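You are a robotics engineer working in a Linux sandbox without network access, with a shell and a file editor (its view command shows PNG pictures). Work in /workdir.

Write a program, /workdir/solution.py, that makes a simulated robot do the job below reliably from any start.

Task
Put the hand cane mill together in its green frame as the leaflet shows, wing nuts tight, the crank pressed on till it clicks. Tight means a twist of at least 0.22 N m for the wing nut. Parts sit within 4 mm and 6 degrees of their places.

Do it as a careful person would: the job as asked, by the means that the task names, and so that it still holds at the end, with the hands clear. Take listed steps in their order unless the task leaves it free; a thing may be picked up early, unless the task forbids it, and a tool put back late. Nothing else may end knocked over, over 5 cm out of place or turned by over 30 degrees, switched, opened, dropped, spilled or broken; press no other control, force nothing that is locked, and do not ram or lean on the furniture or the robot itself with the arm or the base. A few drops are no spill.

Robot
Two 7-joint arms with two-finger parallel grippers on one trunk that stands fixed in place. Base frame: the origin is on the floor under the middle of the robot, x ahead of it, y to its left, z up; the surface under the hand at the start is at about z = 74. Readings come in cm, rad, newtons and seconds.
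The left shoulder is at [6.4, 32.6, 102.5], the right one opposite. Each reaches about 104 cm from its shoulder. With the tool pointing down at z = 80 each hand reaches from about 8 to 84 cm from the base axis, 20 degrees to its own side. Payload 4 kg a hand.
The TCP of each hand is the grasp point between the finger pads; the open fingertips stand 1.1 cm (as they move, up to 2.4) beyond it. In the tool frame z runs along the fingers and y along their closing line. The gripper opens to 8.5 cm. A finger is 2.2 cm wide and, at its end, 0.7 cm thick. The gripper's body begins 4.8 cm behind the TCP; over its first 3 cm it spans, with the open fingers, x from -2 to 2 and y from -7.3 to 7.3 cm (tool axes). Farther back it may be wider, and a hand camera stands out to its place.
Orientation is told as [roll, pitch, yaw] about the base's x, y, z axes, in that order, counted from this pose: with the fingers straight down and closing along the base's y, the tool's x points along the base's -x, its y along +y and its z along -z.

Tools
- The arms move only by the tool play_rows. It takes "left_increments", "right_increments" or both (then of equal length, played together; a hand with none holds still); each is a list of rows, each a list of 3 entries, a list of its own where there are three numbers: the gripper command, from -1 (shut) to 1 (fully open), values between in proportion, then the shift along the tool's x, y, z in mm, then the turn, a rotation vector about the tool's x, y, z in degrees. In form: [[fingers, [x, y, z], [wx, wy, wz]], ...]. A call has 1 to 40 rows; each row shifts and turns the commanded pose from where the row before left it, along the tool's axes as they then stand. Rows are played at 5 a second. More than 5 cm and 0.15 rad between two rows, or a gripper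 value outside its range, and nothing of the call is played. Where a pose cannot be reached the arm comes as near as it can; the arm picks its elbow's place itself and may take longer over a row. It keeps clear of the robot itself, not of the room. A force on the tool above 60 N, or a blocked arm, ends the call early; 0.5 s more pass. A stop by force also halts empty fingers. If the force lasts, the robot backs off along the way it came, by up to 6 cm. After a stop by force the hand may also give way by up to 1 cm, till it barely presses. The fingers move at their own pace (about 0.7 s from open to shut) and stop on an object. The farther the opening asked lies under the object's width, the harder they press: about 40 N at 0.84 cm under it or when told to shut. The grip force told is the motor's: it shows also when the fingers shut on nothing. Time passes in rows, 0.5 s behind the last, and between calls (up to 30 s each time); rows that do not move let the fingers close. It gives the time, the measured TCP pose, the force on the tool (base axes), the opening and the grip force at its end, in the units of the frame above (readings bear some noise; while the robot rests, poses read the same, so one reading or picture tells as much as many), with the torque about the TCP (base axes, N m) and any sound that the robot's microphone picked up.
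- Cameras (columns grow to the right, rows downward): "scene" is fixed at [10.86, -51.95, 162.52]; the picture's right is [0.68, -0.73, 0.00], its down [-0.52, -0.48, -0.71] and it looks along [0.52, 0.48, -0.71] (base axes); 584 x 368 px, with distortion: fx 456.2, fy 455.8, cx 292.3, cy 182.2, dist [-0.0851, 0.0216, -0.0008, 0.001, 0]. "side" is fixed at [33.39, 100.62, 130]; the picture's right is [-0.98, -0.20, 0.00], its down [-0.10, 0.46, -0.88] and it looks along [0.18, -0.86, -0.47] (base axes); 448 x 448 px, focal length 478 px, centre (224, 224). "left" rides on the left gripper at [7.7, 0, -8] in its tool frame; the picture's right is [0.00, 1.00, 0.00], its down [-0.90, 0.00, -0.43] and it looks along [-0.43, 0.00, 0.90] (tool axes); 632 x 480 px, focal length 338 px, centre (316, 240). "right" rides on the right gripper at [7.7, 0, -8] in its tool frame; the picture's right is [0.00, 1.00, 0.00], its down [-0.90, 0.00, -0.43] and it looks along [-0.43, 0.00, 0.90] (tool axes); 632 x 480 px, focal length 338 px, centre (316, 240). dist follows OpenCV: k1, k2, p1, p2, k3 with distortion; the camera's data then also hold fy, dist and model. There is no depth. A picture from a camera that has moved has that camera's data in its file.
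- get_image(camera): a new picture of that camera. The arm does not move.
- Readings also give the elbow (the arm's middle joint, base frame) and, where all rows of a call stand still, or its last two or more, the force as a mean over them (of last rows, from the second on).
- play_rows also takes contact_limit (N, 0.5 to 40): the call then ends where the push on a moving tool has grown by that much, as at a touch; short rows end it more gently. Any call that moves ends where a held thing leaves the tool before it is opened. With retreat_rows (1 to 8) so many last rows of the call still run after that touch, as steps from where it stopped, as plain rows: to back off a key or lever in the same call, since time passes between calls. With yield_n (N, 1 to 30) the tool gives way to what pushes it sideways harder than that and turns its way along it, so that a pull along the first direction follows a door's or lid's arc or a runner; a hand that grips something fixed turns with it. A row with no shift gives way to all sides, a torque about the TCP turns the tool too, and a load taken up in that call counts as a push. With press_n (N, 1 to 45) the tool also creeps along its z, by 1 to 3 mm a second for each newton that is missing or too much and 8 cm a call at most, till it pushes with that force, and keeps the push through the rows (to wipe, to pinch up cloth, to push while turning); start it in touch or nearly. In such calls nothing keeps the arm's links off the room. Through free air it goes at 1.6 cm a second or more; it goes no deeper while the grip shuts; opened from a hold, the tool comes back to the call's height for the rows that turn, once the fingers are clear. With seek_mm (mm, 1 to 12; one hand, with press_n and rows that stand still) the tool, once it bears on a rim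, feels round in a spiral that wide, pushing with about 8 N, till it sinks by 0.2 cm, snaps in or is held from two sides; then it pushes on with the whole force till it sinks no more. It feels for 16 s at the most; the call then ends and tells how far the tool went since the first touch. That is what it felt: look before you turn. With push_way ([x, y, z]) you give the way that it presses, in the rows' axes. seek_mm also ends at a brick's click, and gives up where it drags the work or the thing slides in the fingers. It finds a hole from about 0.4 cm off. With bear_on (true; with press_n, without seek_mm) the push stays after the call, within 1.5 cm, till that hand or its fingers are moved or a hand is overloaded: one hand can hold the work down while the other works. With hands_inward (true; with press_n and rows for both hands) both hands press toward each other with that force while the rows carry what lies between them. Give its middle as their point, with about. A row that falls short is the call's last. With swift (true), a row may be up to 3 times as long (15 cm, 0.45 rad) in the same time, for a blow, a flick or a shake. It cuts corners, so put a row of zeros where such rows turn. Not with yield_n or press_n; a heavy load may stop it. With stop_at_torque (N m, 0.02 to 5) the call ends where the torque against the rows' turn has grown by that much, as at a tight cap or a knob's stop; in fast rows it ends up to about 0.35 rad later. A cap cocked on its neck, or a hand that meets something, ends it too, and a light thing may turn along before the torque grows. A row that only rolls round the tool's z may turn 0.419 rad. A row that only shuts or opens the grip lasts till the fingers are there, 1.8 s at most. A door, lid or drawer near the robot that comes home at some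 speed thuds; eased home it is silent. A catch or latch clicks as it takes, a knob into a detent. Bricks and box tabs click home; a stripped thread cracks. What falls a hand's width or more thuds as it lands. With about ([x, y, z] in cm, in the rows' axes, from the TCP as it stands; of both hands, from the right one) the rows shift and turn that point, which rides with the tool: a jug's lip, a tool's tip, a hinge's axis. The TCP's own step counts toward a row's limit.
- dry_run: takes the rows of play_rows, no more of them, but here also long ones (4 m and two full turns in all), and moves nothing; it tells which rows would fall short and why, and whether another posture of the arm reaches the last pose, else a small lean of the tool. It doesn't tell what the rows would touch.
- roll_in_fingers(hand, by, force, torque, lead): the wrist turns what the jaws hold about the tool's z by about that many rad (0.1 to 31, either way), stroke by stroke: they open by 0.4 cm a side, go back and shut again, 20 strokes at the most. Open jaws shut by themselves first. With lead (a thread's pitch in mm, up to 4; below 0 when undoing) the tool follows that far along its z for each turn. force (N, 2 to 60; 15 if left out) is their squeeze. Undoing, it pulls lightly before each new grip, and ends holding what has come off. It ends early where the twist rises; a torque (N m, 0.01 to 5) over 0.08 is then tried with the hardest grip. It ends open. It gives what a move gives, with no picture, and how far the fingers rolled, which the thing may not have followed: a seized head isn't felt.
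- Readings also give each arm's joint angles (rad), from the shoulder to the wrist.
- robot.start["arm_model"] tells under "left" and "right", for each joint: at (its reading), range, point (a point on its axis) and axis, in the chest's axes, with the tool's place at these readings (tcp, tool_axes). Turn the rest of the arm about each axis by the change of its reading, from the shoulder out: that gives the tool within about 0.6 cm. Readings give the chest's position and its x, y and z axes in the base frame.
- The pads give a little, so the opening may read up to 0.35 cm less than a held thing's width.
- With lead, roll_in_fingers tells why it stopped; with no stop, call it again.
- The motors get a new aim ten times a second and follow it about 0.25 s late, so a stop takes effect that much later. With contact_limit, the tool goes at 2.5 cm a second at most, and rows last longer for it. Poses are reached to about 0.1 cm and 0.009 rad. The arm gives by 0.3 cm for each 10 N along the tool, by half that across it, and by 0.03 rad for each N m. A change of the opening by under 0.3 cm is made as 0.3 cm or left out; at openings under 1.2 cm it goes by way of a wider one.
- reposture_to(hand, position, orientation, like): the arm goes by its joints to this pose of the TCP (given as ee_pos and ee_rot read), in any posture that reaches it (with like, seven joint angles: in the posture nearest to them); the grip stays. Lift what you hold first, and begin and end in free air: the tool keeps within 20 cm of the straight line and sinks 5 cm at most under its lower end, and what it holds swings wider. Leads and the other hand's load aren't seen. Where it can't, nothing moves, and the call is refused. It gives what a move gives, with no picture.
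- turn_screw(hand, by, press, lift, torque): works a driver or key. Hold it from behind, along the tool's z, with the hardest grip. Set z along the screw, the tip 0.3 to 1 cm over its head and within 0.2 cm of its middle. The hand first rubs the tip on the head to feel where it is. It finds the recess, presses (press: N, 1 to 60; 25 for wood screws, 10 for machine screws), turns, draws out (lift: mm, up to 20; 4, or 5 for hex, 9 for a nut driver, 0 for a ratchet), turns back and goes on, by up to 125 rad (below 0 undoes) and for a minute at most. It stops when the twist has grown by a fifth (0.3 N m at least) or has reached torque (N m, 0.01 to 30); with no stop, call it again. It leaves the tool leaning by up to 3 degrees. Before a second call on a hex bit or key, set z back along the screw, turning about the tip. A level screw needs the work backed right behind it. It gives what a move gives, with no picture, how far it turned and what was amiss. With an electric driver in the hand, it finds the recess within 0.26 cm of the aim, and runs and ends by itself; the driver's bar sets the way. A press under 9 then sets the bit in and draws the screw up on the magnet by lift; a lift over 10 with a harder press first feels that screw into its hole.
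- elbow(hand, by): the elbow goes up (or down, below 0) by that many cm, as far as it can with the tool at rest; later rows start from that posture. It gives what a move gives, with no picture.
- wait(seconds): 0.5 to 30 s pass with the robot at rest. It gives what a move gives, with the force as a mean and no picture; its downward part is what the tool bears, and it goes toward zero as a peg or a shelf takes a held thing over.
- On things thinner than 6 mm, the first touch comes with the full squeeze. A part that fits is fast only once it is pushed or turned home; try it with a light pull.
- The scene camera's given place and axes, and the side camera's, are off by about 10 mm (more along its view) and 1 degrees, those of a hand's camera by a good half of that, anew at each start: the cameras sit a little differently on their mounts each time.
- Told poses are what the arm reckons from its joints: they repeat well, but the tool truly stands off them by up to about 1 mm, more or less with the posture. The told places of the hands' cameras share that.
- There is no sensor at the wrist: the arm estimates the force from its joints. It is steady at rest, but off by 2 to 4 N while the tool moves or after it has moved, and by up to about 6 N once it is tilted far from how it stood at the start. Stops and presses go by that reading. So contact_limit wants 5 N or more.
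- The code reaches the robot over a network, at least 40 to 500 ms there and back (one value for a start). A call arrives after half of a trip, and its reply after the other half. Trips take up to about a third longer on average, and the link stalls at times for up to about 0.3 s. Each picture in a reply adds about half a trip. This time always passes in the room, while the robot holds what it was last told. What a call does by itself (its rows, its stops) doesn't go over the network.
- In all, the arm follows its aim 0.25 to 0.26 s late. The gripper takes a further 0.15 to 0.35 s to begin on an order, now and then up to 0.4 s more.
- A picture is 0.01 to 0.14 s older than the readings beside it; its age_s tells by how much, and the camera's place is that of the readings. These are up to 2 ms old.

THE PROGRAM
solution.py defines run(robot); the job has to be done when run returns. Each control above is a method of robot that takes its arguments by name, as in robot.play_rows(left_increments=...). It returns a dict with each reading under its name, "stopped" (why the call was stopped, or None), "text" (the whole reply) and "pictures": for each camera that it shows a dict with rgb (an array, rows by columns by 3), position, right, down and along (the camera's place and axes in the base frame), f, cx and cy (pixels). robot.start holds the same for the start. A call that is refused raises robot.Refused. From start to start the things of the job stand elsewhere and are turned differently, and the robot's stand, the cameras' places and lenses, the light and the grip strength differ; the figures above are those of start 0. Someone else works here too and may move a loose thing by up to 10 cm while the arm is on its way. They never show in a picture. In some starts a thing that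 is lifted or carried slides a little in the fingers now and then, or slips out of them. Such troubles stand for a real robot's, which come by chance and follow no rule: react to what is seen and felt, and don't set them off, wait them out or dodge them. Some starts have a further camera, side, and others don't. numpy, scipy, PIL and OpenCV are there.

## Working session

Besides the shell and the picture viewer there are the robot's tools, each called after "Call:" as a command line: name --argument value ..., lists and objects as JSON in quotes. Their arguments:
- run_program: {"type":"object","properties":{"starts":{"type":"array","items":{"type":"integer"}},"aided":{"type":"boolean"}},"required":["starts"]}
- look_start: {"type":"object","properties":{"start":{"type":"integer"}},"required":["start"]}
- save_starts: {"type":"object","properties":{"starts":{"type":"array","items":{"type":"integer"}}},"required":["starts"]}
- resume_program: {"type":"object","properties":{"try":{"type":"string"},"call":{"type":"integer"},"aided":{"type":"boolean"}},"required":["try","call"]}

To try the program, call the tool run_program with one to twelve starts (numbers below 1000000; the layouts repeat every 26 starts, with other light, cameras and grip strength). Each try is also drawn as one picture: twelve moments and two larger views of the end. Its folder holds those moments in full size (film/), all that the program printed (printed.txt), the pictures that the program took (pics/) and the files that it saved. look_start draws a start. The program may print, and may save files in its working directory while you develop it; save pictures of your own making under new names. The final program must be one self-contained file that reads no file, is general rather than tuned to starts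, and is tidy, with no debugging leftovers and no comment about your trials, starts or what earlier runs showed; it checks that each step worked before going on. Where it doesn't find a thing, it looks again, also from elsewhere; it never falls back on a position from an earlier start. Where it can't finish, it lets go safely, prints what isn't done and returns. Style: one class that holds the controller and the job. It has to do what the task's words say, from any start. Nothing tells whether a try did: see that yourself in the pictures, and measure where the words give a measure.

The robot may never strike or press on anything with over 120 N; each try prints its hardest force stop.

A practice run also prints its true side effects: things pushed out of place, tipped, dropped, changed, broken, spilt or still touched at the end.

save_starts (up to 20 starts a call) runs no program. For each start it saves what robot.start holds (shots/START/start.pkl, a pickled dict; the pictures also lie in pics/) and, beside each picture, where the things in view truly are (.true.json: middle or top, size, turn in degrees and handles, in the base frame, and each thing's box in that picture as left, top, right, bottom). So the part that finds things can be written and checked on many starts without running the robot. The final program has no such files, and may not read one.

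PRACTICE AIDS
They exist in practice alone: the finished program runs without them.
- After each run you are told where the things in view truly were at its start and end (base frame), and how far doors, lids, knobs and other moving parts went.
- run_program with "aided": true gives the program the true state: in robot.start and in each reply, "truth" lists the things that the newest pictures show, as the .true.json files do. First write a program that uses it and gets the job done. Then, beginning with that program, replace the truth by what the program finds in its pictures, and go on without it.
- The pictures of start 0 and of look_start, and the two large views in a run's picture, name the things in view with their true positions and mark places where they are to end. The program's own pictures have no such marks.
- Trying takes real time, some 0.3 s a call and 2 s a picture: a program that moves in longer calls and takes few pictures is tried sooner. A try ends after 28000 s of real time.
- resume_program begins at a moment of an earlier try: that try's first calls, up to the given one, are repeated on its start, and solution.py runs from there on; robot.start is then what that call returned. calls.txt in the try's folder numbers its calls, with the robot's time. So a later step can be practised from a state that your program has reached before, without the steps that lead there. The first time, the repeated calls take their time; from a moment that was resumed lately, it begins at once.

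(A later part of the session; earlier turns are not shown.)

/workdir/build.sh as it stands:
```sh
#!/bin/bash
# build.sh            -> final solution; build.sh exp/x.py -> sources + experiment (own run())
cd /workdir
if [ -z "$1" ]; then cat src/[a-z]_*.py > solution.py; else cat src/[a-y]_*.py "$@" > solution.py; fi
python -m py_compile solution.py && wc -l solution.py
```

```bash
cd /workdir && ./build.sh && sed -n 1,420p solution.py
```

```text
1847 solution.py
"""Puts the hand cane mill together, in the order of its leaflet.

Every part has a model made of convex solids. The hand cameras are calibrated on the frame, parts are
found by fitting the edges of their models to the pictures, and the same models keep the hands clear.
Lengths are in cm, poses are 4 x 4 matrices.
"""
import contextlib
import functools
import itertools
from types import SimpleNamespace as Record

import cv2
import numpy as np
from scipy.spatial import ConvexHull
from scipy.spatial.transform import Rotation

X, Y, Z = np.eye(3)


# ---------------------------------------------------------------- poses

def pose(at=(0, 0, 0), rot=None):
    out = np.eye(4)
    out[:3, 3] = at
    if rot is not None:
        out[:3, :3] = rot
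    return out


def shift(x=0.0, y=0.0, z=0.0):
    return pose((x, y, z))


def turn(axis, degrees):
    return pose(rot=Rotation.from_rotvec(np.radians(degrees) * np.asarray(axis, float)).as_matrix())


def twist(v):
    """The pose for a shift and a rotation vector."""
    return pose(v[:3], Rotation.from_rotvec(v[3:6]).as_matrix())


def untwist(T):
    return np.r_[T[:3, 3], Rotation.from_matrix(T[:3, :3]).as_rotvec()]


def inv(T):
    return pose(-T[:3, :3].T @ T[:3, 3], T[:3, :3].T)


def place(T, points):
    return np.asarray(points) @ T[:3, :3].T + T[:3, 3]


def moved(T, by):
    """T shifted along the base's axes."""
    return pose(by) @ T


def apart(A, B):
    """Distance and angle (degrees) between two poses."""
    v = untwist(inv(A) @ B)
    return np.linalg.norm(v[:3]), np.degrees(np.linalg.norm(v[3:]))


def unlike(A, B):
    """One measure for how far two poses differ; 20 degrees count as a centimetre."""
    return np.dot(apart(A, B), (1, 0.05))


def between(A, B, share):
    v = untwist(inv(A) @ B)
    return A @ twist(v * share)


def azimuth(v):
    return np.degrees(np.arctan2(v[1], v[0]))


def level_change(A, B, point):
    """The shift of a point and the turn about the vertical that lead from the pose A to B."""
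    R = B[:3, :3] @ A[:3, :3].T
    return pose(place(B, point)) @ turn(Z, azimuth((R[0, 0] + R[1, 1], R[1, 0] - R[0, 1]))) @ pose(-place(A, point))


def unit(v):
    return v / np.maximum(np.linalg.norm(v, axis=-1, keepdims=True), 1e-9)


# ---------------------------------------------------------------- solids and their edges

def box(xs, ys, zs):
    return np.array(list(itertools.product(xs, ys, zs)), float)


def prism(axis, ends, outline):
    """A convex outline, given in the other two axes, drawn out along an axis (0, 1 or 2)."""
    return np.vstack([np.insert(np.array(outline, float), axis, end, axis=1) for end in ends])


def circle(axis, level, at, radius, sides=24):
    angles = (np.arange(sides) + 0.5) * 2 * np.pi / sides
    return prism(axis, [level], np.array(at) + radius * np.c_[np.cos(angles), np.sin(angles)])


def rod(axis, at, *stations, sides=24):
    """A round solid from its (level, radius) stations."""
    return np.vstack([circle(axis, level, at, radius, sides) for level, radius in stations])


def both(axis, *solids):
    """The solids and their mirror images."""
    return [solid * np.where(np.arange(3) == axis, sign, 1) for solid in solids for sign in (1, -1)]


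def make_model(solids, outlines=(), step=0.25):
    """A union of convex solids, with points along its edges and along outlines drawn on it."""
    planes, edges = [], []
    for solid in solids:
        hull = ConvexHull(solid)
        faces = hull.equations
        planes.append(faces[np.unique(faces.round(4) + 0.0, axis=0, return_index=True)[1]])
        for face, k in np.argwhere(hull.neighbors > np.arange(len(faces))[:, None]):
            normals = faces[[face, hull.neighbors[face, k]], :3]
            if normals[0] @ normals[1] < 0.9999:
                edges.append(np.r_[solid[np.delete(hull.simplices[face], k)], normals])
    for outline in outlines:
        edges += [np.r_[[a, b], np.zeros((2, 3))] for a, b in zip(outline, np.roll(outline, 1, axis=0))]
    corners, edges = np.vstack(solids), np.array(edges)
    model = Record(solids=solids, corners=corners, low=corners.min(0), high=corners.max(0), outlines={},
                   planes=np.vstack(planes).astype(np.float32), starts=np.cumsum([0] + [len(p) for p in planes[:-1]]))
    model.middle = (model.low + model.high) / 2
    model.radius = np.linalg.norm(corners - model.middle, axis=1).max()

    spans = edges[:, 1] - edges[:, 0]
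    counts = np.ceil(np.linalg.norm(spans, axis=1) / step).astype(int)
    edge = np.repeat(np.arange(len(edges)), counts)
    steps, sides = (spans / counts[:, None])[edge], edges[edge, 2:]
    points = edges[edge, 0] + steps * np.concatenate([np.arange(n) + 0.5 for n in counts])[:, None]
    across = np.cross(unit(steps), sides[:, 0])
    filled = np.mean([distance(model, points + 0.02 * (np.cos(a) * sides[:, 0] + np.sin(a) * across)) < 1e-4
                      for a in (np.arange(24) + 0.5) * np.pi / 12], axis=0)
    smooth = (sides[:, 0] * sides[:, 1]).sum(1) > 0.85
    keep = ~sides.any((1, 2)) | np.where(smooth, filled < 0.6, (filled < 0.41) | (np.abs(filled - 0.77) < 0.12))
    model.points, model.steps, model.sides, model.smooth = points[keep], steps[keep], sides[keep], smooth[keep]
    probes = np.r_[corners, points[filled < 0.7]]
    model.probes = probes[np.unique(np.round(probes / 0.3), axis=0, return_index=True)[1]]
    return model


def distance(model, points):
    """How far the points lie outside the model, at least; below zero inside."""
    heights = model.planes[:, :3] @ points.astype(np.float32).T + model.planes[:, 3:]
    ends = np.r_[model.starts[1:], len(heights)]
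    return np.min([heights[a:b].max(0) for a, b in zip(model.starts, ends)], axis=0)


def gap(a, A, b, B, enough=2.0):
    """The room between two models at the poses A and B, up to what is enough."""
    between_them = inv(B) @ A
    if np.linalg.norm(place(between_them, a.middle) - b.middle) > a.radius + b.radius + enough:
        return enough
    for one, other, T in ((a, b, between_them), (b, a, inv(between_them))):
        points = place(T, one.probes)
        points = points[((points > other.low - enough) & (points < other.high + enough)).all(1)]
        if len(points):
            enough = min(enough, float(distance(other, points).min()))
    return enough


def hides(model, points, eye, grow=-0.02):
    """Which points the model hides from the eye."""
    hidden = np.zeros(len(points), bool)
    near = np.linalg.norm(np.cross(unit(points - eye), model.middle - eye), axis=1) < model.radius + max(grow, 0)
    if near.any():
        at_point = points[near].astype(np.float32) @ model.planes[:, :3].T + (model.planes[:, 3] - np.float32(grow))
        drop = at_point - (model.planes[:, :3] @ eye + model.planes[:, 3] - grow).astype(np.float32)
        crossing = at_point / np.where(np.abs(drop) < 1e-6, np.float32(1e-6), drop)
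        enter = np.maximum.reduceat(np.where(drop > -1e-6, crossing, 0), model.starts, axis=1)
        leave = np.minimum.reduceat(np.where(drop > -1e-6, 1, crossing), model.starts, axis=1)
        hidden[near] = (np.maximum(enter, 0) < np.minimum(leave, 1)).any(1)
    return hidden


def visible(model, eye):
    """The edge points in sight of the eye, which is given in the model's axes."""
    facing = np.einsum("nij,nj->ni", model.sides, eye - model.points)
    seen = np.flatnonzero(np.where(model.smooth, facing[:, 0] * facing[:, 1] < 0, facing.max(1) >= 0))
    return seen[~hides(model, model.points[seen], eye)]


# ---------------------------------------------------------------- the shapes of the hand and of the mill

FULL_OPEN = 8.52
STUDS = ((1.9, 5.6), (-1.9, -5.6))


def fingertip(width):
    """How far the fingertips stand beyond the TCP at an opening."""
    return np.sqrt(5.75 ** 2 - (width / 2 - 0.57) ** 2) - 3.3


def hand_model(width):
    """The hand at an opening, in the tool's axes: as a whole, and its fingers alone."""
    def link(half, *joints):
        return np.vstack([rod(0, at, (-half, 0.6), (half, 0.6), sides=8) for at in joints])

    y, tip = width / 2, fingertip(width)
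    swing = np.arctan2(tip + 3.3, y - 0.57) - 0.99
    knuckle, heel = (3.06 + 3.17 * np.cos(swing), -8.35 + 3.17 * np.sin(swing)), (y + 2.55, tip - 5.1)
    fingers = both(1, box((-1.1, 1.1), (y, y + 0.72), (tip - 3.75, tip)),
                   np.r_[box((-0.8, 0.8), (y + 0.7, y + 1.3), (tip - 0.6,)), link(1.3, (y + 0.8, tip - 4.45), heel)],
                   link(1.95, (y + 0.8, tip - 4.45), (1.32, -7.75)), link(1.2, heel, knuckle, (3.06, -8.35)))
    body = [np.r_[box((-2, 2), (-2, 2), (-4.8,)), box((-2, 2), (-3.8, 3.8), (-7.8,))],
            np.r_[box((-2, 2), (-3.8, 3.8), (-7.8,)), rod(2, (0, 0), (-10, 3.9), (-14, 3.9), sides=12)],
            box((6.3, 9.7), (-1.4, 1.4), (-11.5, -7.8)), prism(1, (-1, 1), [(3, -11.5), (3, -13), (8, -12), (7, -10)]),
            box((3, 8), (-4.6, 4.6), (-16.5, -13.8)), box((-5.6, -3), (-1.7, 1.7), (-11.8, -7.9)),
            rod(2, (0, 0), (-14, 4.6), (-22, 4.6), (-27, 6.5), (-36, 6.5), sides=8)]
    return Record(whole=make_model(fingers + body, step=0.5), fingers=make_model(fingers, step=0.5))


def pads_model():
    """The finger pads of the open hand, as its camera sees them."""
    y, tip = FULL_OPEN / 2, fingertip(FULL_OPEN)
    outline = [(side * x, tip - z) for side in (1, -1) for x, z in ((1.08, 3.68), (1.08, 0.5), (0.93, 0.17), (0.6, 0))]
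    pad = [(x, face, z) for x, z in outline for face in (y + 0.07 + 0.065 * x, y + 0.65)]
    return make_model(both(1, np.array(pad)), step=0.15)


def frame_model():
    cheek = (5.0, 6.2)
    post = np.r_[box((1.1, 2.7), cheek, (6.7, 16.1)), box((1.3, 2.7), (5.2, 6.0), (16.4,))]
    return make_model(
        [box((-9.2, 6.8), (-7.97, 7.97), (0, 0.9)), box((-8.2, -7.8), (-4.3, 4.3), (0.9, 1.43)),
         box((5.4, 5.8), (-4.3, 4.3), (0.9, 1.43)), box((-3.29, 3.29), (6.2, 11.39), (4.4, 5.02))]
        + both(1, box((-8.2, 5.8), (4.3, 4.7), (0.9, 1.43)), box((-1.2, 1.2), (7.97, 10.2), (0, 0.45)),
               prism(1, cheek, [(-5, 0.9), (5, 0.9), (2.7, 6.7), (-2.7, 6.7)]),
               prism(1, cheek, [(-2.7, 7.1), (-2.7, 9.9), (-6.8, 9.9), (-6.8, 9.3)]),
               rod(2, (-4.2, 5.6), (9.9, 0.35), (11.28, 0.35), (11.5, 0.19), sides=16),
               box((-0.62, 0.62), (4.55, 6.65), (6.7, 7.8)),
               *both(0, post, box((0.62, 1.5), (4.55, 6.65), (6.7, 8.41))))
        + both(0, rod(2, (1.9, 10.2), (5.02, 0.35), (6.69, 0.35), (6.91, 0.19), sides=16))
        + [rod(2, stud, (16.4, 0.29), (18.55, 0.29), sides=16) for stud in STUDS])


def pan_model():
    def corner(a, b):
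        return [(a, 0), (a, b - 0.6), (a - 0.18, b - 0.18), (a - 0.6, b), (0, b)]

    outer, inner = corner(6.48, 4.18), corner(6.34, 4.04)
    walls = [prism(2, (0, 3.12), outer[i:i + 2] + inner[i:i + 2]) for i in range(4)]
    return make_model(both(0, *both(1, *walls, prism(2, (0, 0.14), inner + [(0, 0)]))))


def strainer_model():
    return make_model([box((-5.88, 5.88), (-3.59, 3.59), (0, 0.12))]
                      + both(0, box((5.88, 6.03), (-3.59, 3.59), (0, 1.1)), box((5.88, 6.03), (-1.4, 1.4), (1.1, 2.7)))
                      + both(1, box((-6.03, 6.03), (3.59, 3.77), (0, 1.1)), box((-6.03, 6.03), (3.77, 4.43), (0.95, 1.1))))


def roller_model(long):
    collar = [rod(1, (0, 0), (-7.9, 0.87), (-7.3, 0.87))] if long else []
    return make_model([rod(1, (0, 0), (-4.41, 2.03), (-4.15, 2.17), (4.15, 2.17), (4.41, 2.03)),
                       rod(1, (0, 0), (7.21, 2.52), (8.21, 2.52)),
                       rod(1, (0, 0), (-9.5 if long else -6.79, 0.59), (8.42, 0.59), sides=16)] + collar)


def block_model(height, grooves):
    arc = np.linspace(0, np.pi, 7)
    xs, zs = 0.62 * np.cos(arc), 0.62 * np.sin(arc)
    tops = height - zs * (grooves - 1)
    slices = [prism(1, (-1.05, 1.05), [(xs[k], z[k]) for k in (i, i + 1) for z in (zs, tops)]) for i in range(6)]
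    return make_model(slices + both(0, box((0.62, 1.06), (-1.05, 1.05), (0, height)),
                                    *both(1, box((1.06, 1.5), (0.655, 1.05), (0, height)))), step=0.15)


def guard_model():
    return make_model([box((-3.09, 3.09), (-0.27, 0.03), (0, 11.04)), box((-2.81, 2.81), (-2.1, -0.27), (10.76, 11.04)),
                       box((-3.09, 3.09), (0.03, 2.17), (0, 0.43)), box((-0.21, 0.21), (0.03, 1.97), (7.2, 11.0))]
                      + both(0, box((2.81, 3.09), (-2.1, -0.27), (0, 11.04))),
                      both(0, circle(2, 0.43, (1.9, 1.19), 0.43, 16)))


def bridge_model():
    return make_model([box((-2.69, 2.69), (-6.6, 6.6), (0, 0.79)), box((-0.52, 0.52), (-2.12, 2.12), (0.79, 2.47))],
                      [circle(2, 0.79, stud, 0.39, 16) for stud in STUDS])


def chute_model():
    return make_model([box((0.3, 2.85), (-6.59, 6.59), (0, 0.16)), box((-2.81, 0.3), (-2.96, 2.96), (0, 0.16))]
                      + both(1, box((-2.81, 2.85), (2.75, 2.96), (0.16, 2.0))),
                      both(1, circle(2, 0.16, (1.58, 5.6), 0.45, 16)))


def nut_model():
    wing = prism(1, (-0.15, 0.15), [(0.7, 0.24), (1.3, 0.6), (1.7, 1.5), (1.5, 2.1), (0.9, 2.0), (0.5, 1.1)])
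    return make_model([rod(2, (0, 0), (0, 0.85), (1.1, 0.64))] + both(0, wing),
                      [circle(2, 0, (0, 0), 0.42, 16), circle(2, 1.1, (0, 0), 0.34, 16)], step=0.12)


def crank_model():
    return make_model([rod(1, (0, 0), (-2.4, 1.2), (0, 1.2)), box((0, 8.5), (-2.34, -1.75), (-0.66, 0.66)),
                       rod(1, (8.5, 0), (-8.6, 0.89), (-8.2, 1.17), (-2.0, 1.17), (-1.6, 0.89))],
                      [circle(1, 0, (0, 0), 0.76)])


def rest_model():
    """The wooden rest of the rollers; their axes lie at x = +-4.1, z = 3.53."""
    stops = [box((x - 0.21, x + 0.21), (5.1, 6.1), (2.9, 3.7)) for x in (3.05, 5.15)]
    rails = both(1, box((-6, 6), (5.1, 6.1), (0.5, 2.9)), *both(0, *stops))
    return make_model([box((-6.8, 6.8), (-7, 7), (0, 0.5))] + rails)


def leaflet_model():
    return make_model([prism(1, (-21.07, 21.07), [(0, 0.4), (0, 0), (15.2, 26.6), (19, 0)])], step=0.7)


# ---------------------------------------------------------------- pictures

MODEL_ERROR, EDGE_RUN = 0.03, 2.5   # how far a model's edge may be off, and how much of it counts as one measurement


def make_view(rgb, focal, centre, **more):
    """A hand camera's picture with the strength and the direction of its edges."""
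    level = cv2.GaussianBlur(np.log(rgb.astype(np.float32) + 40), (0, 0), 0.7)
    dx, dy = (cv2.Scharr(level, -1, *order, scale=1 / 32) for order in ((1, 0), (0, 1)))
    field = np.dstack([(dx * dx - dy * dy).mean(2), (2 * dx * dy).mean(2)])
    strength = np.linalg.norm(field, axis=2) ** 0.5
    return Record(rgb=rgb, focal=focal, centre=np.array(centre) - 0.5, size=np.array(rgb.shape[1::-1]),
                  edges=field / (strength[..., None] + 1e-6),
                  floor=max(2.0 * float(np.percentile(strength, 35)), 0.005), **more)


def pixels_of(view, points):
    """Where points in the camera's axes show."""
    return points[..., :2] / np.maximum(points[..., 2:], 0.5) * view.focal + view.centre


def in_picture(view, points, border=3):
    pixels = pixels_of(view, points)
    return ((pixels > border) & (pixels < view.size - 1 - border)).all(-1) & (points[..., 2] > 1)


def edge_peaks(view, pixels, normals, reach, count=4):
    """Offsets and weights of the strongest edges that cross each normal within reach."""
    if not len(pixels):
        return np.zeros((2, 0, count))
    offsets = np.arange(-reach - 1, reach + 1.01, 0.5)
    grid = (pixels[:, None] + offsets[:, None] * normals[:, None]).astype(np.float32)
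    along = np.c_[-normals[:, 1], normals[:, 0]].astype(np.float32)[:, None]
    field = sum(cv2.remap(view.edges, grid + k * along, None, cv2.INTER_CUBIC) for k in (-1, 0, 1)) / 3
    double = np.c_[normals[:, 0] ** 2 - normals[:, 1] ** 2, 2 * normals[:, 0] * normals[:, 1]]
    profile = np.einsum("nsk,nk->ns", field, double)
    before, here, after = profile[:, :-2], profile[:, 1:-1], profile[:, 2:]
    aligned = here > 0.75 * np.linalg.norm(field, axis=2)[:, 1:-1]
    height = np.where((here > before) & (here >= after) & (here > view.floor) & aligned, here, 0)
    exact = offsets[1:-1] + 0.25 * (after - before) / np.maximum(2 * here - before - after, 1e-6)
    nearby = cv2.dilate(height, np.ones((1, 11)))
    weight = height / (height + 2.5 * view.floor) * (height / (nearby + 1e-6))
    best = np.argsort(-weight, axis=1)[:, :count]
    return np.take_along_axis(exact, best, 1).clip(-99, 99), np.take_along_axis(weight, best, 1)


def sight_of(view, model, T, blockers, reach):
    """The edges of a model at the pose T in the camera, paired with edges of the picture near them."""
    seen = visible(model, inv(T)[:3, 3])
    points = place(T, model.points[seen])
    keep = in_picture(view, points)
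    for other, S, grow in blockers:
        back = inv(S)
        keep[keep] = ~hides(other, place(back, points[keep]), back[:3, 3], grow)
    seen, points = seen[keep], points[keep]
    start = pixels_of(view, points)
    steps = pixels_of(view, points + model.steps[seen] @ T[:3, :3].T) - start
    normals = unit(np.c_[-steps[:, 1], steps[:, 0]])
    offsets, weights = edge_peaks(view, start, normals, reach)
    return Record(view=view, seen=seen, points=model.points[seen], start=start, normals=normals, offsets=offsets,
                  weights=weights, length=np.linalg.norm(steps, axis=1))


def misses(sight, points, spread):
    """Each point's distance from its edge, and how much it counts."""
    gaps = ((pixels_of(sight.view, points) - sight.start) * sight.normals).sum(1)[:, None] - sight.offsets
    likely = sight.weights * np.exp(-0.5 * (gaps / spread) ** 2)
    total = likely.sum(1)
    return (likely * gaps).sum(1) / (total + 1e-9), total / (total + 0.25)


def gain(match, other):
    """How much better one fit is borne out than another, judged by the edges that both have in sight."""
    common = np.minimum(match.lengths[1], other.lengths[1])
    shares = [fit.lengths[0] / np.maximum(fit.lengths[1], 1e-6) for fit in (match, other)]
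    return common @ (shares[0] - shares[1]) / (common.sum() + 60)


def likeliest(model, matches):
    """The best fit; of the poses that suit one place, the one that explains more edges is preferred."""
    spot = place(max(matches, key=lambda match: match.support).pose, model.middle)
    rivals = [match for match in matches if np.linalg.norm(place(match.pose, model.middle) - spot) < 2]
    return max(rivals, key=lambda match: match.support ** 3 * match.matched)


def fit_edges(scene, sigmas, radii=(10, 5, 3), start=None):
    """Finds the unknowns that lay the models' edges onto those of the pictures.

    scene(x) lists (view, model, its pose in the camera, blockers); sigmas tell how far from zero each
    unknown may be, and radii within how many pixels each round looks for edges. Returns the unknowns, and for
    each entry and edge point its matched and its visible length.
    """
    sigmas = np.asarray(sigmas, float)
    x = np.zeros(len(sigmas)) if start is None else np.array(start, float)
    for reach in radii:
        entries = scene(x)
        sights = [sight_of(*entry, reach) for entry in entries]
        poses = np.array([entry[2] for entry in entries])
        rates = np.array([[entry[2] for entry in scene(x + 1e-5 * e)] for e in np.eye(len(x))])
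        rates, origin = (rates - poses)[:, :, :3] / 1e-5, x
        for spread in np.geomspace(0.6 * reach, 0.22 * reach, 6):
            normal, pull = np.diag(sigmas ** -2), x / sigmas ** 2
```

```bash
cd /workdir && sed -n 420,860p solution.py
```

```text
            normal, pull = np.diag(sigmas ** -2), x / sigmas ** 2
            for k, sight in enumerate(sights):
                extended = np.c_[sight.points, np.ones(len(sight.points))]
                points = extended @ (poses[k, :3] + np.tensordot(x - origin, rates[:, k], 1)).T
                miss, trust = misses(sight, points, spread)
                scale = sight.view.focal / points[:, 2]
                flat = sight.normals * scale[:, None]
                slopes = np.c_[flat, -(flat * points[:, :2]).sum(1) / points[:, 2]]
                jacobian = (slopes[:, :, None] * extended[:, None]).reshape(-1, 12) @ rates[:, k].reshape(-1, 12).T
                variance = 0.25 * max(spread, 0.7) ** 2 + (MODEL_ERROR * scale) ** 2
                weighted = jacobian.T * (trust * sight.length / (EDGE_RUN * scale * variance))
                normal, pull = normal + weighted @ jacobian, pull + weighted @ miss
            x = x - 1.3 * np.linalg.solve(normal, pull)
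    lengths = []
    for sight, (_, model, T, _) in zip(sights, scene(x)):
        trust = np.minimum(1.3 * misses(sight, place(T, sight.points), 0.9)[1], 1)
        lengths.append(np.zeros((2, len(model.points))))
        lengths[-1][:, sight.seen] = trust * sight.length, sight.length
    return x, np.hstack(lengths)


# ---------------------------------------------------------------- searching the table

BINS, SAMPLES = 8, 56
TABLE = np.array([(-40.5, -68.5), (43.5, 68.5)])   # two of its corners, from the frame; a wall stands behind it
OVERHANG = 4


def square(spot, reach):
    return np.add(spot[:2], [[-reach], [reach]])


def silhouette(view, model, T):
    """Which pixels a model at the pose T in the camera covers."""
    mask = np.zeros(view.size[::-1], np.uint8)
    for solid in model.solids:
        points = place(T, solid)
        if points[:, 2].max() > 1:
            cv2.fillConvexPoly(mask, cv2.convexHull(pixels_of(view, points).round().astype(np.int32)), 1)
    return mask


def grown(image, radius):
    return cv2.dilate(image, cv2.getStructuringElement(cv2.MORPH_ELLIPSE, (2 * radius + 1, 2 * radius + 1)))


def responses(view, covered, radius):
    """For each direction and pixel, how surely an edge lies near (in percent); nothing where the picture is covered."""
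    strength = np.linalg.norm(view.edges, axis=2)
    maps = np.zeros((BINS, view.size[1] + 2, view.size[0] + 2), np.int8)
    for k, angle in enumerate(np.arange(BINS) * 2 * np.pi / BINS):
        along = view.edges @ np.float32([np.cos(angle), np.sin(angle)])
        sure = (along - view.floor).clip(0) / (np.abs(along) + 2 * view.floor) * (along > 0.8 * strength) * ~covered
        near = cv2.GaussianBlur(grown(sure, radius - 1), (0, 0), 0.5 * radius)
        maps[k, 1:-1, 1:-1] = np.rint(100 * near - 60 * cv2.blur(near, (8 * radius, 8 * radius)) - 12) * ~covered
    return maps


def sphere(count):
    """Directions spread evenly all round."""
    z, angle = 1 - (2 * np.arange(count) + 1) / count, np.arange(count) * np.pi * (3 - 5 ** 0.5)
    return np.c_[np.sqrt(1 - z * z) * np.cos(angle), np.sqrt(1 - z * z) * np.sin(angle), z]


def outlines(model, ways):
    """Edge points and their directions, as a model shows them when it is seen from each of the ways."""
    sides = sphere(500)
    nearest = (ways @ sides.T).argmax(1)
    for k in set(nearest) - set(model.outlines):
        seen = visible(model, model.middle + 35 * sides[k])
        run = np.cumsum(np.linalg.norm(np.cross(model.steps[seen], sides[k]), axis=1))
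        picks = seen[np.searchsorted(run, (np.arange(SAMPLES) + 0.5) / SAMPLES * run[-1])]
        model.outlines[k] = np.float32([model.points[picks], model.steps[picks]])
    return np.array([model.outlines[k] for k in nearest])


def match_outlines(view, maps, model, spots, poses):
    """How well the outlines match at each spot (they lie close together) and each pose, counted from the spot."""
    back = inv(view.camera).astype(np.float32)
    middle = spots.mean(0)
    ways = np.einsum("kji,kj->ki", poses[:, :3, :3], view.camera[:3, 3] - middle - poses[:, :3, 3]) - model.middle
    turned = back[:3, :3] @ poses[:, :3].astype(np.float32)
    points, steps = np.moveaxis(outlines(model, ways) @ turned[:, None, :, :3].swapaxes(2, 3), 1, 0)
    points = points + turned[:, None, :, 3]
    here = points + place(back, middle)
    du, dv = np.moveaxis(pixels_of(view, here + steps) - pixels_of(view, here), -1, 0)
    bins = np.round(np.arctan2(-du, dv) * BINS / np.pi).astype(np.int32) % BINS
    x, y, z = (points[..., k] + place(back, spots.astype(np.float32))[:, k, None, None] for k in range(3))
    scale = np.float32(view.focal) / z.clip(0.5)
    u, v = ((w * scale + np.float32(centre + 1.5)).clip(0, size + 1).astype(np.int32)
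            for w, centre, size in zip((x, y), view.centre, view.size))
    return maps.ravel().take((bins * maps.shape[1] + v) * maps.shape[2] + u).mean(2)


def search_step(model):
    return float(np.clip(model.radius / 7, 0.4, 1.2))


def search(views, covers, model, lies, area, level):
    """Poses of a model in any of the lies, between two corners of the table; the likeliest come first."""
    step, middle = search_step(model), np.r_[area.mean(0), level]
    maps, busy = [], []
    for view, covered in zip(views, covers):
        scale = view.focal / max(min(np.linalg.norm(view.camera[:3, 3] - middle), 38), 15)
        maps.append(responses(view, covered, max(round(0.55 * step * scale), 2)))
        busy.append(grown(np.uint8(maps[-1].max(0)[1:-1, 1:-1] > 20), round(0.5 * model.radius * scale)) > 0)
    found = []
    for lie in lies:
        yaws = np.linspace(0, lie.period, int(np.radians(lie.period) * model.radius / step) + 1, endpoint=False)
        poses = np.array([turn(Z, yaw) @ lie.pose for yaw in yaws])
        for x, y in itertools.product(*(np.arange(a, b, 8 * step) for a, b in area.T)):
            spots = box(x + step * np.arange(8), y + step * np.arange(8), (level,))
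            votes, seeing = np.zeros(len(spots)), []
            for k, view in enumerate(views):
                points = place(inv(view.camera), spots + place(lie.pose, model.middle)[2] * Z)
                u, v = pixels_of(view, points).astype(int).clip(0, view.size - 1).T
                seen = in_picture(view, points) & ~covers[k][v, u]
                votes += seen * np.where(busy[k][v, u], 1, -2)
                seeing += [k] * int(seen.any())
            spots = spots[votes > 0]
            if len(spots):
                scores = sum(match_outlines(views[k], maps[k], model, spots, poses) for k in seeing)
                for _ in range(3):
                    i, j = np.unravel_index(scores.argmax(), scores.shape)
                    found.append((scores[i, j] / len(seeing) ** 0.6, moved(poses[j], spots[i])))
                    alike = np.abs((yaws - yaws[j] + lie.period / 2) % lie.period - lie.period / 2) < 25
                    scores[np.ix_(np.linalg.norm(spots - spots[i], axis=1) < 4.5 * step, alike)] = -900
    return [T for _, T in sorted(found, key=lambda entry: -entry[0])]


# ---------------------------------------------------------------- the arms

DOWN = turn(Y, 180)
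MOUNT = pose((7.707, 0, -7.94)) @ turn(Y, -25.52) @ turn(Z, 90)
SWIVELS = np.radians(np.arange(-30, 76, 15))


def make_arm(name, joints, chest):
    """An arm's measures, taken from its model with all joints turned back to zero."""
    T, points, axes = chest, [], []
    for at, point, axis in zip(joints["at"], joints["point"], unit(np.array(joints["axis"]))):
        points.append(place(T, point))
        axes.append(T[:3, :3] @ axis)
        T = T @ pose(point) @ turn(axis, -np.degrees(at)) @ inv(pose(point))
    tool = T @ pose(joints["tcp"], Rotation.from_matrix(np.transpose(joints["tool_axes"])).as_matrix())
    upper, fore, hand = np.diff([points[1][2], points[3][2], points[5][2], tool[2, 3]])
    return Record(name=name, side=np.sign(axes[0][2]), shoulder=np.r_[points[0][:2], points[1][2]], upper=upper,
                  fore=fore, hand=hand, upright=tool[:3, :3], limits=np.array(joints["range"]).T,
                  mount=MOUNT, opening=FULL_OPEN, held=None, grip=None, parked=False, way_out=[])


def bend(axes, way):
    """Turns axes about their z and then their y till z points along the way: both angles and the new axes."""
    x, y, z = np.moveaxis(np.einsum("...ji,...j->...i", axes, way), -1, 0)
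    spin, lean = np.arctan2(y, x), np.arccos(z.clip(-1, 1))
    across = np.einsum("...ij,...j->...i", axes, np.stack([-np.sin(spin), np.cos(spin), 0 * x], -1))
    return spin, lean, np.stack([np.cross(across, way), across, way], -1)


def postures(arm, poses):
    """For each pose the joint angles at several places of the elbow and wrist, and how awkward each is."""
    poses = np.asarray(poses)[:, None]
    reach = poses[..., :3, 3] - arm.hand * poses[..., :3, 2] - arm.shoulder
    span, way = np.linalg.norm(reach, axis=-1, keepdims=True), unit(reach)
    along = ((arm.upper ** 2 - arm.fore ** 2 + span ** 2) / (2 * span)).clip(-arm.upper, arm.upper)
    up = unit(Z - way * way[..., 2:])
    outward = np.cos(SWIVELS)[:, None] * up + arm.side * np.sin(SWIVELS)[:, None] * np.cross(way, up)
    elbow = along * way + np.sqrt(arm.upper ** 2 - along ** 2) * outward
    q1, q2, axes = bend(np.eye(3), unit(elbow))
    q3, q4, axes = bend(axes, unit(reach - elbow))
    backward = np.abs(q1) + np.abs(q3) > np.pi
    q1, q2, q3 = q1 + np.pi * backward, np.where(backward, -q2, q2), q3 + np.pi * backward
    q5, q6, axes = bend(axes, poses[..., :3, 2] + 0 * elbow)
    rolled = np.swapaxes(axes, -1, -2) @ poses[..., :3, :3] @ arm.upright.T
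    q7 = np.arctan2(rolled[..., 1, 0], rolled[..., 0, 0])
    angles = np.concatenate([np.stack([q1, q2, -q3, q4, -q5, q6, -q7], -1),
                             np.stack([q1, q2, -q3, q4, np.pi - q5, -q6, np.pi - q7], -1)], 1)
    angles = (angles * np.resize((arm.side, 1), 7) + np.pi) % (2 * np.pi) - np.pi
    margin = np.minimum(angles - arm.limits[0], arm.limits[1] - angles).min(-1)
    stretch = span[..., 0] - arm.upper - arm.fore
    cramped = (16 - reach[..., 0]).clip(0) + 1.5 * (arm.side * reach[..., 1] - 52).clip(0)
    cost = (4 * (0.3 - margin).clip(0) + 3 * (0.45 - np.abs(angles[..., 5])).clip(0) + 0.05 * (stretch + 6).clip(0) ** 2
            + 0.5 * np.abs(np.tile(SWIVELS, 2) - 0.45) + 0.3 * np.abs(angles[..., 4]) + 0.1 * cramped
            + 1.5 * (angles[..., 5] < 0) + 0.5 * (np.abs(angles[..., 6]) - 2).clip(0))
    return angles, np.where((margin < 0.05) | (stretch > -0.3), np.inf, cost)


def posture_for(arm, T):
    """The most comfortable joint angles at a pose."""
    angles, cost = postures(arm, [T])
    return angles[0, cost.argmin()]


def reaches(arm, poses):
    return np.isfinite(postures(arm, poses)[1].min(1))


def leaning(lean, toward, roll):
    """A tool that leans from the vertical toward an azimuth; at roll 0 its camera is on that side."""
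    return turn(Z, toward) @ turn(Y, 180 - lean) @ turn(Z, 180 + roll)


def looking(tool, target, distance):
    """The tool, shifted so that its camera looks at the target from a distance."""
    camera = tool @ MOUNT
    return moved(tool, target - camera[:3, 3] - distance * camera[:3, 2])


def drawn_in(arm, T):
    """T, leant away from the shoulder and then brought toward it, as far as it takes to be within easy reach."""
    outward = unit((T[:3, 3] - arm.shoulder) * (1, 1, 0))
    for lean, back in [(lean, 0) for lean in range(0, 30, 3)] + [(30, back) for back in range(40)]:
        near = pose(T[:3, 3] - back * outward, (turn(np.cross(outward, Z), lean * (T[2, 2] < -0.6)) @ T)[:3, :3])
        if np.linalg.norm(place(near, -arm.hand * Z) - arm.shoulder) < arm.upper + arm.fore - 1.5:
            break
    return near


def backed(arm, T, back):
    """The tool drawn back along its fingers, as straight as the arm's reach allows."""
    return drawn_in(arm, T @ shift(z=-back))


def sweep(A, B, winding=0, pace=None):
    """Poses from A to B, with so many further whole turns about the tool's z.

    They lie a pace apart; with no pace they are set for a brisk move that starts and ends softly.
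    """
    axis = np.cross(A[:3, 2], B[:3, 2])
    swing = np.degrees(np.arctan2(np.linalg.norm(axis), A[:3, 2] @ B[:3, 2]))
    left = inv(turn(unit(axis), swing) @ A) @ B
    roll = np.degrees(np.arctan2(left[1, 0], left[0, 0])) + 360 * winding
    length = apart(A, B)[0]
    count = int(max(length / pace if pace else max(length / 3, length ** 0.5), np.hypot(swing, roll) / 5.4)) + 1
    shares = np.arange(1, count + 1) / count
    return [pose(A[:3, 3] + share * (B - A)[:3, 3], (turn(unit(axis), share * swing) @ A @ turn(Z, share * roll))[:3, :3])
            for share in (shares if pace else shares ** 2 * (3 - 2 * shares))]


def through(poses, pace=None):
    return [T for A, B in zip(poses, poses[1:]) for T in sweep(A, B, 0, pace)]


def rows_for(start, poses, opening):
    steps = [untwist(inv(A) @ B) for A, B in zip([start] + poses, poses)]
    fingers = min(2 * opening / FULL_OPEN - 1, 1)
    return [[fingers, (10 * step[:3]).tolist(), np.degrees(step[3:]).tolist()] for step in steps]


def unwinds(arm, poses):
    """Whether the last joint would have to pass its end on the way through the poses."""
    return bool((np.abs(np.diff(postures(arm, poses)[0][:, len(SWIVELS) // 2, 6])) > np.pi).any())


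# ---------------------------------------------------------------- the things, their grips and their places

UPRIGHT, HALF_TURN = np.eye(4), turn(Z, 180)
SLACK, RELEASE = 1.2, 0.7


def make_lie(model, rest, period=360, height=None, tilts=(0,)):
    """A way to lie on the table. It looks the same after turning by the period, and may be put down at the tilts."""
    def lowered(T):
        corners = place(T, model.corners)
        middle = (corners.min(0) + corners.max(0)) / 2
        return shift(-middle[0], -middle[1], height or -corners[:, 2].min()) @ T

    return Record(pose=lowered(rest), period=period, tilted=[lowered(turn(X, tilt) @ rest) for tilt in tilts])


def make_kinds():
    """All kinds of things, the large ones first.

    A lie is (rest, period, height, tilts). Twins are the turns that leave a thing as it is. A pinch is
    (a point between the pads, their closing line, their opening, how far the tips pass the point, its cost);
    the hand may stand at any multiple of the swing about that line.
    """
    def kind(name, model, lies, twins=(), pinches=(), count=1, wobble=0.004, swing=15):
        return Record(name=name, model=model, lies=[make_lie(model, *lie) for lie in lies], twins=[UPRIGHT, *twins],
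                      pinches=pinches, count=count, wobble=wobble, swing=swing, grasps=None)

    def roller(name, long):
        return kind(name, roller_model(long), [(UPRIGHT, 360, 3.53, ()), (turn(X, 2.3), 360, None, ())],
                    [turn(Y, angle) for angle in (-30, -15, 15, 30)],
                    [((0, y, 0), X, 4.36, 1.0, 0.3 * abs(y - 0.8)) for y in (-0.7, 0.8, 2.0)]
                    + [((0, 5.81, 0), X, 1.18, 0.6, 8)])

    def block(name, height, grooves):
        lies = [(UPRIGHT, 180), (turn(X, 90), 360 // grooves), (turn(Y, 90), 360 // grooves), (turn(X, 180), 180)]
        pinches = [((0, 0, height - 0.6), Y, 2.1, depth, cost) for depth, cost in ((0.6, 0), (0.25, 0.3))]
        pinches += [((0, 0, z), axis, width, depth, cost) for z in (height / 2, 0.8)
                    for axis, width, depth, cost in ((Y, 2.1, 0.55, 0.6), (X, 3.0, 0.55, 0.6), (X, 3.0, 0.05, 1.0))]
        flips = [shift(z=height) @ turn(axis, 180) for axis in (X, Y)] * (grooves - 1)
        return kind(name, block_model(height, grooves), lies[:5 - grooves], [HALF_TURN, *flips], pinches, 2)

    kinds = [
        kind("frame", frame_model(), [(UPRIGHT,)]), kind("leaflet", leaflet_model(), [(UPRIGHT,)]),
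        roller("long roller", True), roller("short roller", False), kind("roller rest", rest_model(), [(UPRIGHT, 180)]),
        kind("juice pan", pan_model(), [(UPRIGHT, 180), (turn(X, 90),), (turn(X, 180), 180)], [HALF_TURN],
             [((6.41, 0, 2.0), X, 0.14, 0.9, 0), ((0, 4.11, 2.0), Y, 0.14, 0.9, 0)]),
        kind("pulp strainer", strainer_model(), [(UPRIGHT, 180), (turn(X, 180), 180, None, ())], [HALF_TURN],
             [((5.955, 0, 2.0), X, 0.15, 0.55, 0)]
             + [((x, 4.01, z), Y, 0.84, 0.5, 1.5) for x in (0, 3, -3) for z in (0.8, 1.1)]),
        kind("gear guard", guard_model(), [(UPRIGHT,), (turn(X, 90),), (turn(X, -91),), (turn(Y, 90),), (turn(Y, -90),)], [],
             [((0, 1.35, 9.9), X, 0.42, 1.0, 0.3), ((0, -1.0, 10.0), X, 6.18, 1.0, 0), ((0, -1.0, 7.0), X, 6.18, 0.7, 0.5),
              ((0, -0.06, 10.4), Y, 4.07, 0.8, 1.2)]
             + [((x, -1.3, z), X, 0.28, 0.7, 4) for x in (2.95, -2.95) for z in (3, 7)]),
        kind("top bridge", bridge_model(), [(UPRIGHT, 180), (turn(X, 180), 180, None, ())], [HALF_TURN],
             [((0, 0, 1.8), X, 1.04, 0.7, 0), ((0, 0, 0.5), X, 5.38, 0.3, 0.8), ((0, 0, 1.8), Y, 4.24, 0.7, 1.0)]),
        kind("feed chute", chute_model(), [(UPRIGHT,), (turn(X, 180),)], [],
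             [((-1.3, 0, 1.2), Y, 5.92, 0.8, 0), ((-1.3, 0, 1.2), Y, 5.92, 0.35, 0.3)]
             + [((-1.3, y, 1.3), Y, 0.21, 0.6, 0.8) for y in (2.855, -2.855)]
             + [((0, y, 1.45), X, 5.66, 0.6, 1.2) for y in (2.855, -2.855)]),
        kind("crank", crank_model(), [(UPRIGHT,), (turn(X, 180),)], [],
             [((0, -0.5, 0), X, 2.4, 0.8, 0), ((0, -0.25, 0), X, 2.4, 0.6, 0.2), ((3.2, -2.05, 0), Y, 0.6, 0.7, 1.0),
              ((8.5, -5, 0), X, 2.34, 0.8, 1.5)]),
        block("tall block", 4.68, 2), block("short block", 3.22, 1),
        kind("wing nut", nut_model(),
             [(turn(X, 101) @ turn(Z, roll),) for roll in (11, -11)]
             + [(UPRIGHT, 180, None, (0, 35, -35)), (turn(X, 180), 180)], [HALF_TURN],
             [((0, 0, 1.7), Y, 0.3, 0.3, 0)]
             + [((0, 0, 1.5), place(turn(Z, roll), X), 3.4, 0.32, 0.3) for roll in (11, -11)],
             count=2, wobble=0.01, swing=5)]
    return {kind.name: kind for kind in kinds}


def make_steps():
    """The leaflet's steps: a part, its seats in the frame, and the way in, as shifts from the seat.

    Drops are heights above the seat from which the part may be left to slide home, or is screwed home.
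    """
    def step(name, at, *entry, turns=(UPRIGHT,), drops=(0,)):
        return Record(name=name, seats=[pose(at) @ T for T in turns], entry=np.array(entry, float), drops=drops)

    sides = (5.6, -5.6)
    return [step("juice pan", (-1.2, 0, 0.9), (0, 0, 17), (0, 0, 1.0)),
            step("pulp strainer", (-1.2, 0, 3.07), (-9, 0, 10), (-7.5, 0, 2.2), (0, 0, 1.4)),
            step("short roller", (0, 0, 8.41), (0, 0, 10), (0, 0, 2.6)),
            *[step("tall block", (0, y, 8.41), (0, 0, 10.5), (0, 0, 8.3)) for y in sides],
            step("long roller", (0, 0, 13.09), (0, 0, 5.5), (0, 0, 2.6)),
            *[step("short block", (0, y, 13.09), (0, 0, 5.8), (0, 0, 3.6), drops=(0, 1.0)) for y in sides],
            step("gear guard", (0, 9.0, 5.02), (0, 4, 4), (0, 0, 2.3)),
            step("top bridge", (0, 0, 16.4), (0, 0, 3.6), (0, 0, 2.4)),
            *[step("wing nut", (*stud, 17.2), (0, 0, 2.5), (0, 0, 1.7), drops=(0.8,)) for stud in STUDS],
            step("feed chute", (-5.73, 0, 9.9), (-3, 0, 4), (0, 0, 1.9)),
            step("crank", (0, -7.9, 13.09), (0, -5, 0), (0, -1.9, 0), turns=[turn(Y, angle) for angle in range(0, 360, 15)])]


def grasps_of(kind):
    """All ways to hold a kind of thing: the tool in the thing's axes, the opening and a cost."""
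    if kind.grasps is None:
        found = {}
        for pinch, angle, flip in itertools.product(kind.pinches, range(0, 360, kind.swing), (0, 180)):
            at, axis, width, depth, cost = pinch
            aim = pose(at, np.c_[np.cross(axis, -Z), axis, -Z]) @ turn(Y, angle) @ turn(Z, flip)
            for less in np.arange(0, max(depth, 0.1), 0.2):
                tool = aim @ shift(z=depth - less - fingertip(width))
                if all(gap(hand_model(round(width + more, 2)).whole, tool @ shift(z=-back), kind.model, UPRIGHT, 0.2) > least
                       for more, back, least in ((0.1, 0, 0.02), (SLACK, 0, 0.1), (SLACK, 1.5, 0.1), (SLACK, 3, 0.1))):
                    found.update({tuple((twin @ tool).round(2).ravel() + 0.0):
                                  Record(tool=twin @ tool, width=width, give=0.5, cost=cost + less) for twin in kind.twins})
                    break
        kind.grasps = list(found.values())
    return kind.grasps


def rough_grasps(thing, level):
    """Ways to pinch a thing from every side as it lies, about its middle or by its top. It may turn as the fingers shut."""
    model, grasps = thing.kind.model, []
    points = place(thing.pose, model.probes)
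    middle, bearing = points.mean(0), azimuth(thing.pose[:3, np.abs(thing.pose[2, :3]).argmin()])
    deep = max(level + 0.12, points[:, 2].min() + 0.12, middle[2] - 0.8)
    for lowest, heading, aside, lean in itertools.product({deep, max(deep, points[:, 2].max() - 0.75)}, range(0, 180, 15),
                                                          (0, 0.7, -0.7, 1.5, -1.5), range(-65, 66, 13)):
        tips = pose(middle) @ turn(Z, bearing + heading) @ shift(x=aside) @ DOWN @ turn(Y, lean) @ shift(z=0.4)
        tips[2, 3] = lowest + 1.1 * abs(tips[2, 0])
        x, y, z = place(inv(tips), points).T
        span = y[(np.abs(x) < 1.2) & (z < 0.05) & (z > -3.75)]
        width = round(float(np.ptp(span)), 1) if len(span) > 5 else np.inf
        for flip in (0, 180) if width + 0.1 < FULL_OPEN else ():
            tool = inv(thing.pose) @ tips @ shift(y=span.min() + np.ptp(span) / 2, z=-fingertip(width)) @ turn(Z, flip)
            if gap(hand_model(round(min(width + SLACK, FULL_OPEN), 1)).whole, tool, model, UPRIGHT, 0.2) > 0.05:
                cost = 0.03 * abs(lean) + 0.5 * width + 3 * abs(aside) + 2 * (lowest > deep)
                grasps.append(Record(tool=tool, width=width, give=width, cost=cost))
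    return grasps


def cheapest_chain(costs, ends):
    """The cheapest way to hand a thing on from stop 0 to one of the ends.

    costs[stop, hold] is what a hold costs at a stop. Returns its cost and its legs as (from, hold, to).
    """
    arrive, layers = np.r_[0, np.full(len(costs) - 1, np.inf)], []
    for _ in range(4):
        taking = arrive[:, None] + costs
        putting = taking.min(0) + costs + 2.5
        arrive = putting.min(1)
        layers.append((taking.argmin(0), putting.argmin(1), arrive))
    total, depth, stop = min((layer[2][end], depth, end) for depth, layer in enumerate(layers) for end in ends)
    legs = []
    for sources, holds, _ in layers[depth::-1]:
        legs.insert(0, (sources[holds[stop]], holds[stop], stop))
        stop = legs[0][0]
    return total, legs


def usual_way_up(kind, T):
    """Of the poses that look like T, the one that is most like a lie."""
    for _ in range(6):
        T = max((T @ twin for twin in kind.twins), key=lambda T: max(lie.pose[2, :3] @ T[2, :3] for lie in kind.lies))
    return T


def lies_like(thing):
    """The lies that are like the thing's present one."""
    likeness = [max(lie.pose[2, :3] @ (thing.pose @ twin)[2, :3] for twin in thing.kind.twins) for lie in thing.kind.lies]
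    return [lie for lie, alike in zip(thing.kind.lies, likeness) if alike > max(likeness) - 0.1]


# ---------------------------------------------------------------- the robot at work

LIFT = np.array([(0, 0, 2.0)])
PERCHES = (0, 1.2, 3.2, 17.2)   # heights of the table, the base plate, the strainer and the bridge
SURE, VERY_SURE = 0.45, 0.6
PATIENCE, HOPELESS = 12, 25
PITCH, NUT_OPENING, TIGHT = 0.1, 4.4, 0.5
EMPTY, SKIM = 0.08, 0.06
NUDGES = [twist(v) for v in np.r_[np.zeros((1, 6)), np.eye(6), -np.eye(6)] * np.repeat((0.2, 0.03), 3)]


class MillAssembler:
    """Controls the robot and does the job. A step that goes wrong raises a RuntimeError and is tried again."""

    def __init__(self, robot):
        self.robot, self.troubles = robot, (RuntimeError, ValueError, robot.Refused)
        chest = pose(robot.start["chest position"], np.transpose(robot.start["chest axes"]))
        self.arms = [make_arm(name, robot.start["arm_model"][name], chest) for name in ("left", "right")]
        self.kinds = make_kinds()
        self.things, self.frame, self.level = [], None, 74.0
        self.clicked, self.stop, self.setbacks, self.aim = False, None, [], None
        self.take_readings(robot.start)
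```

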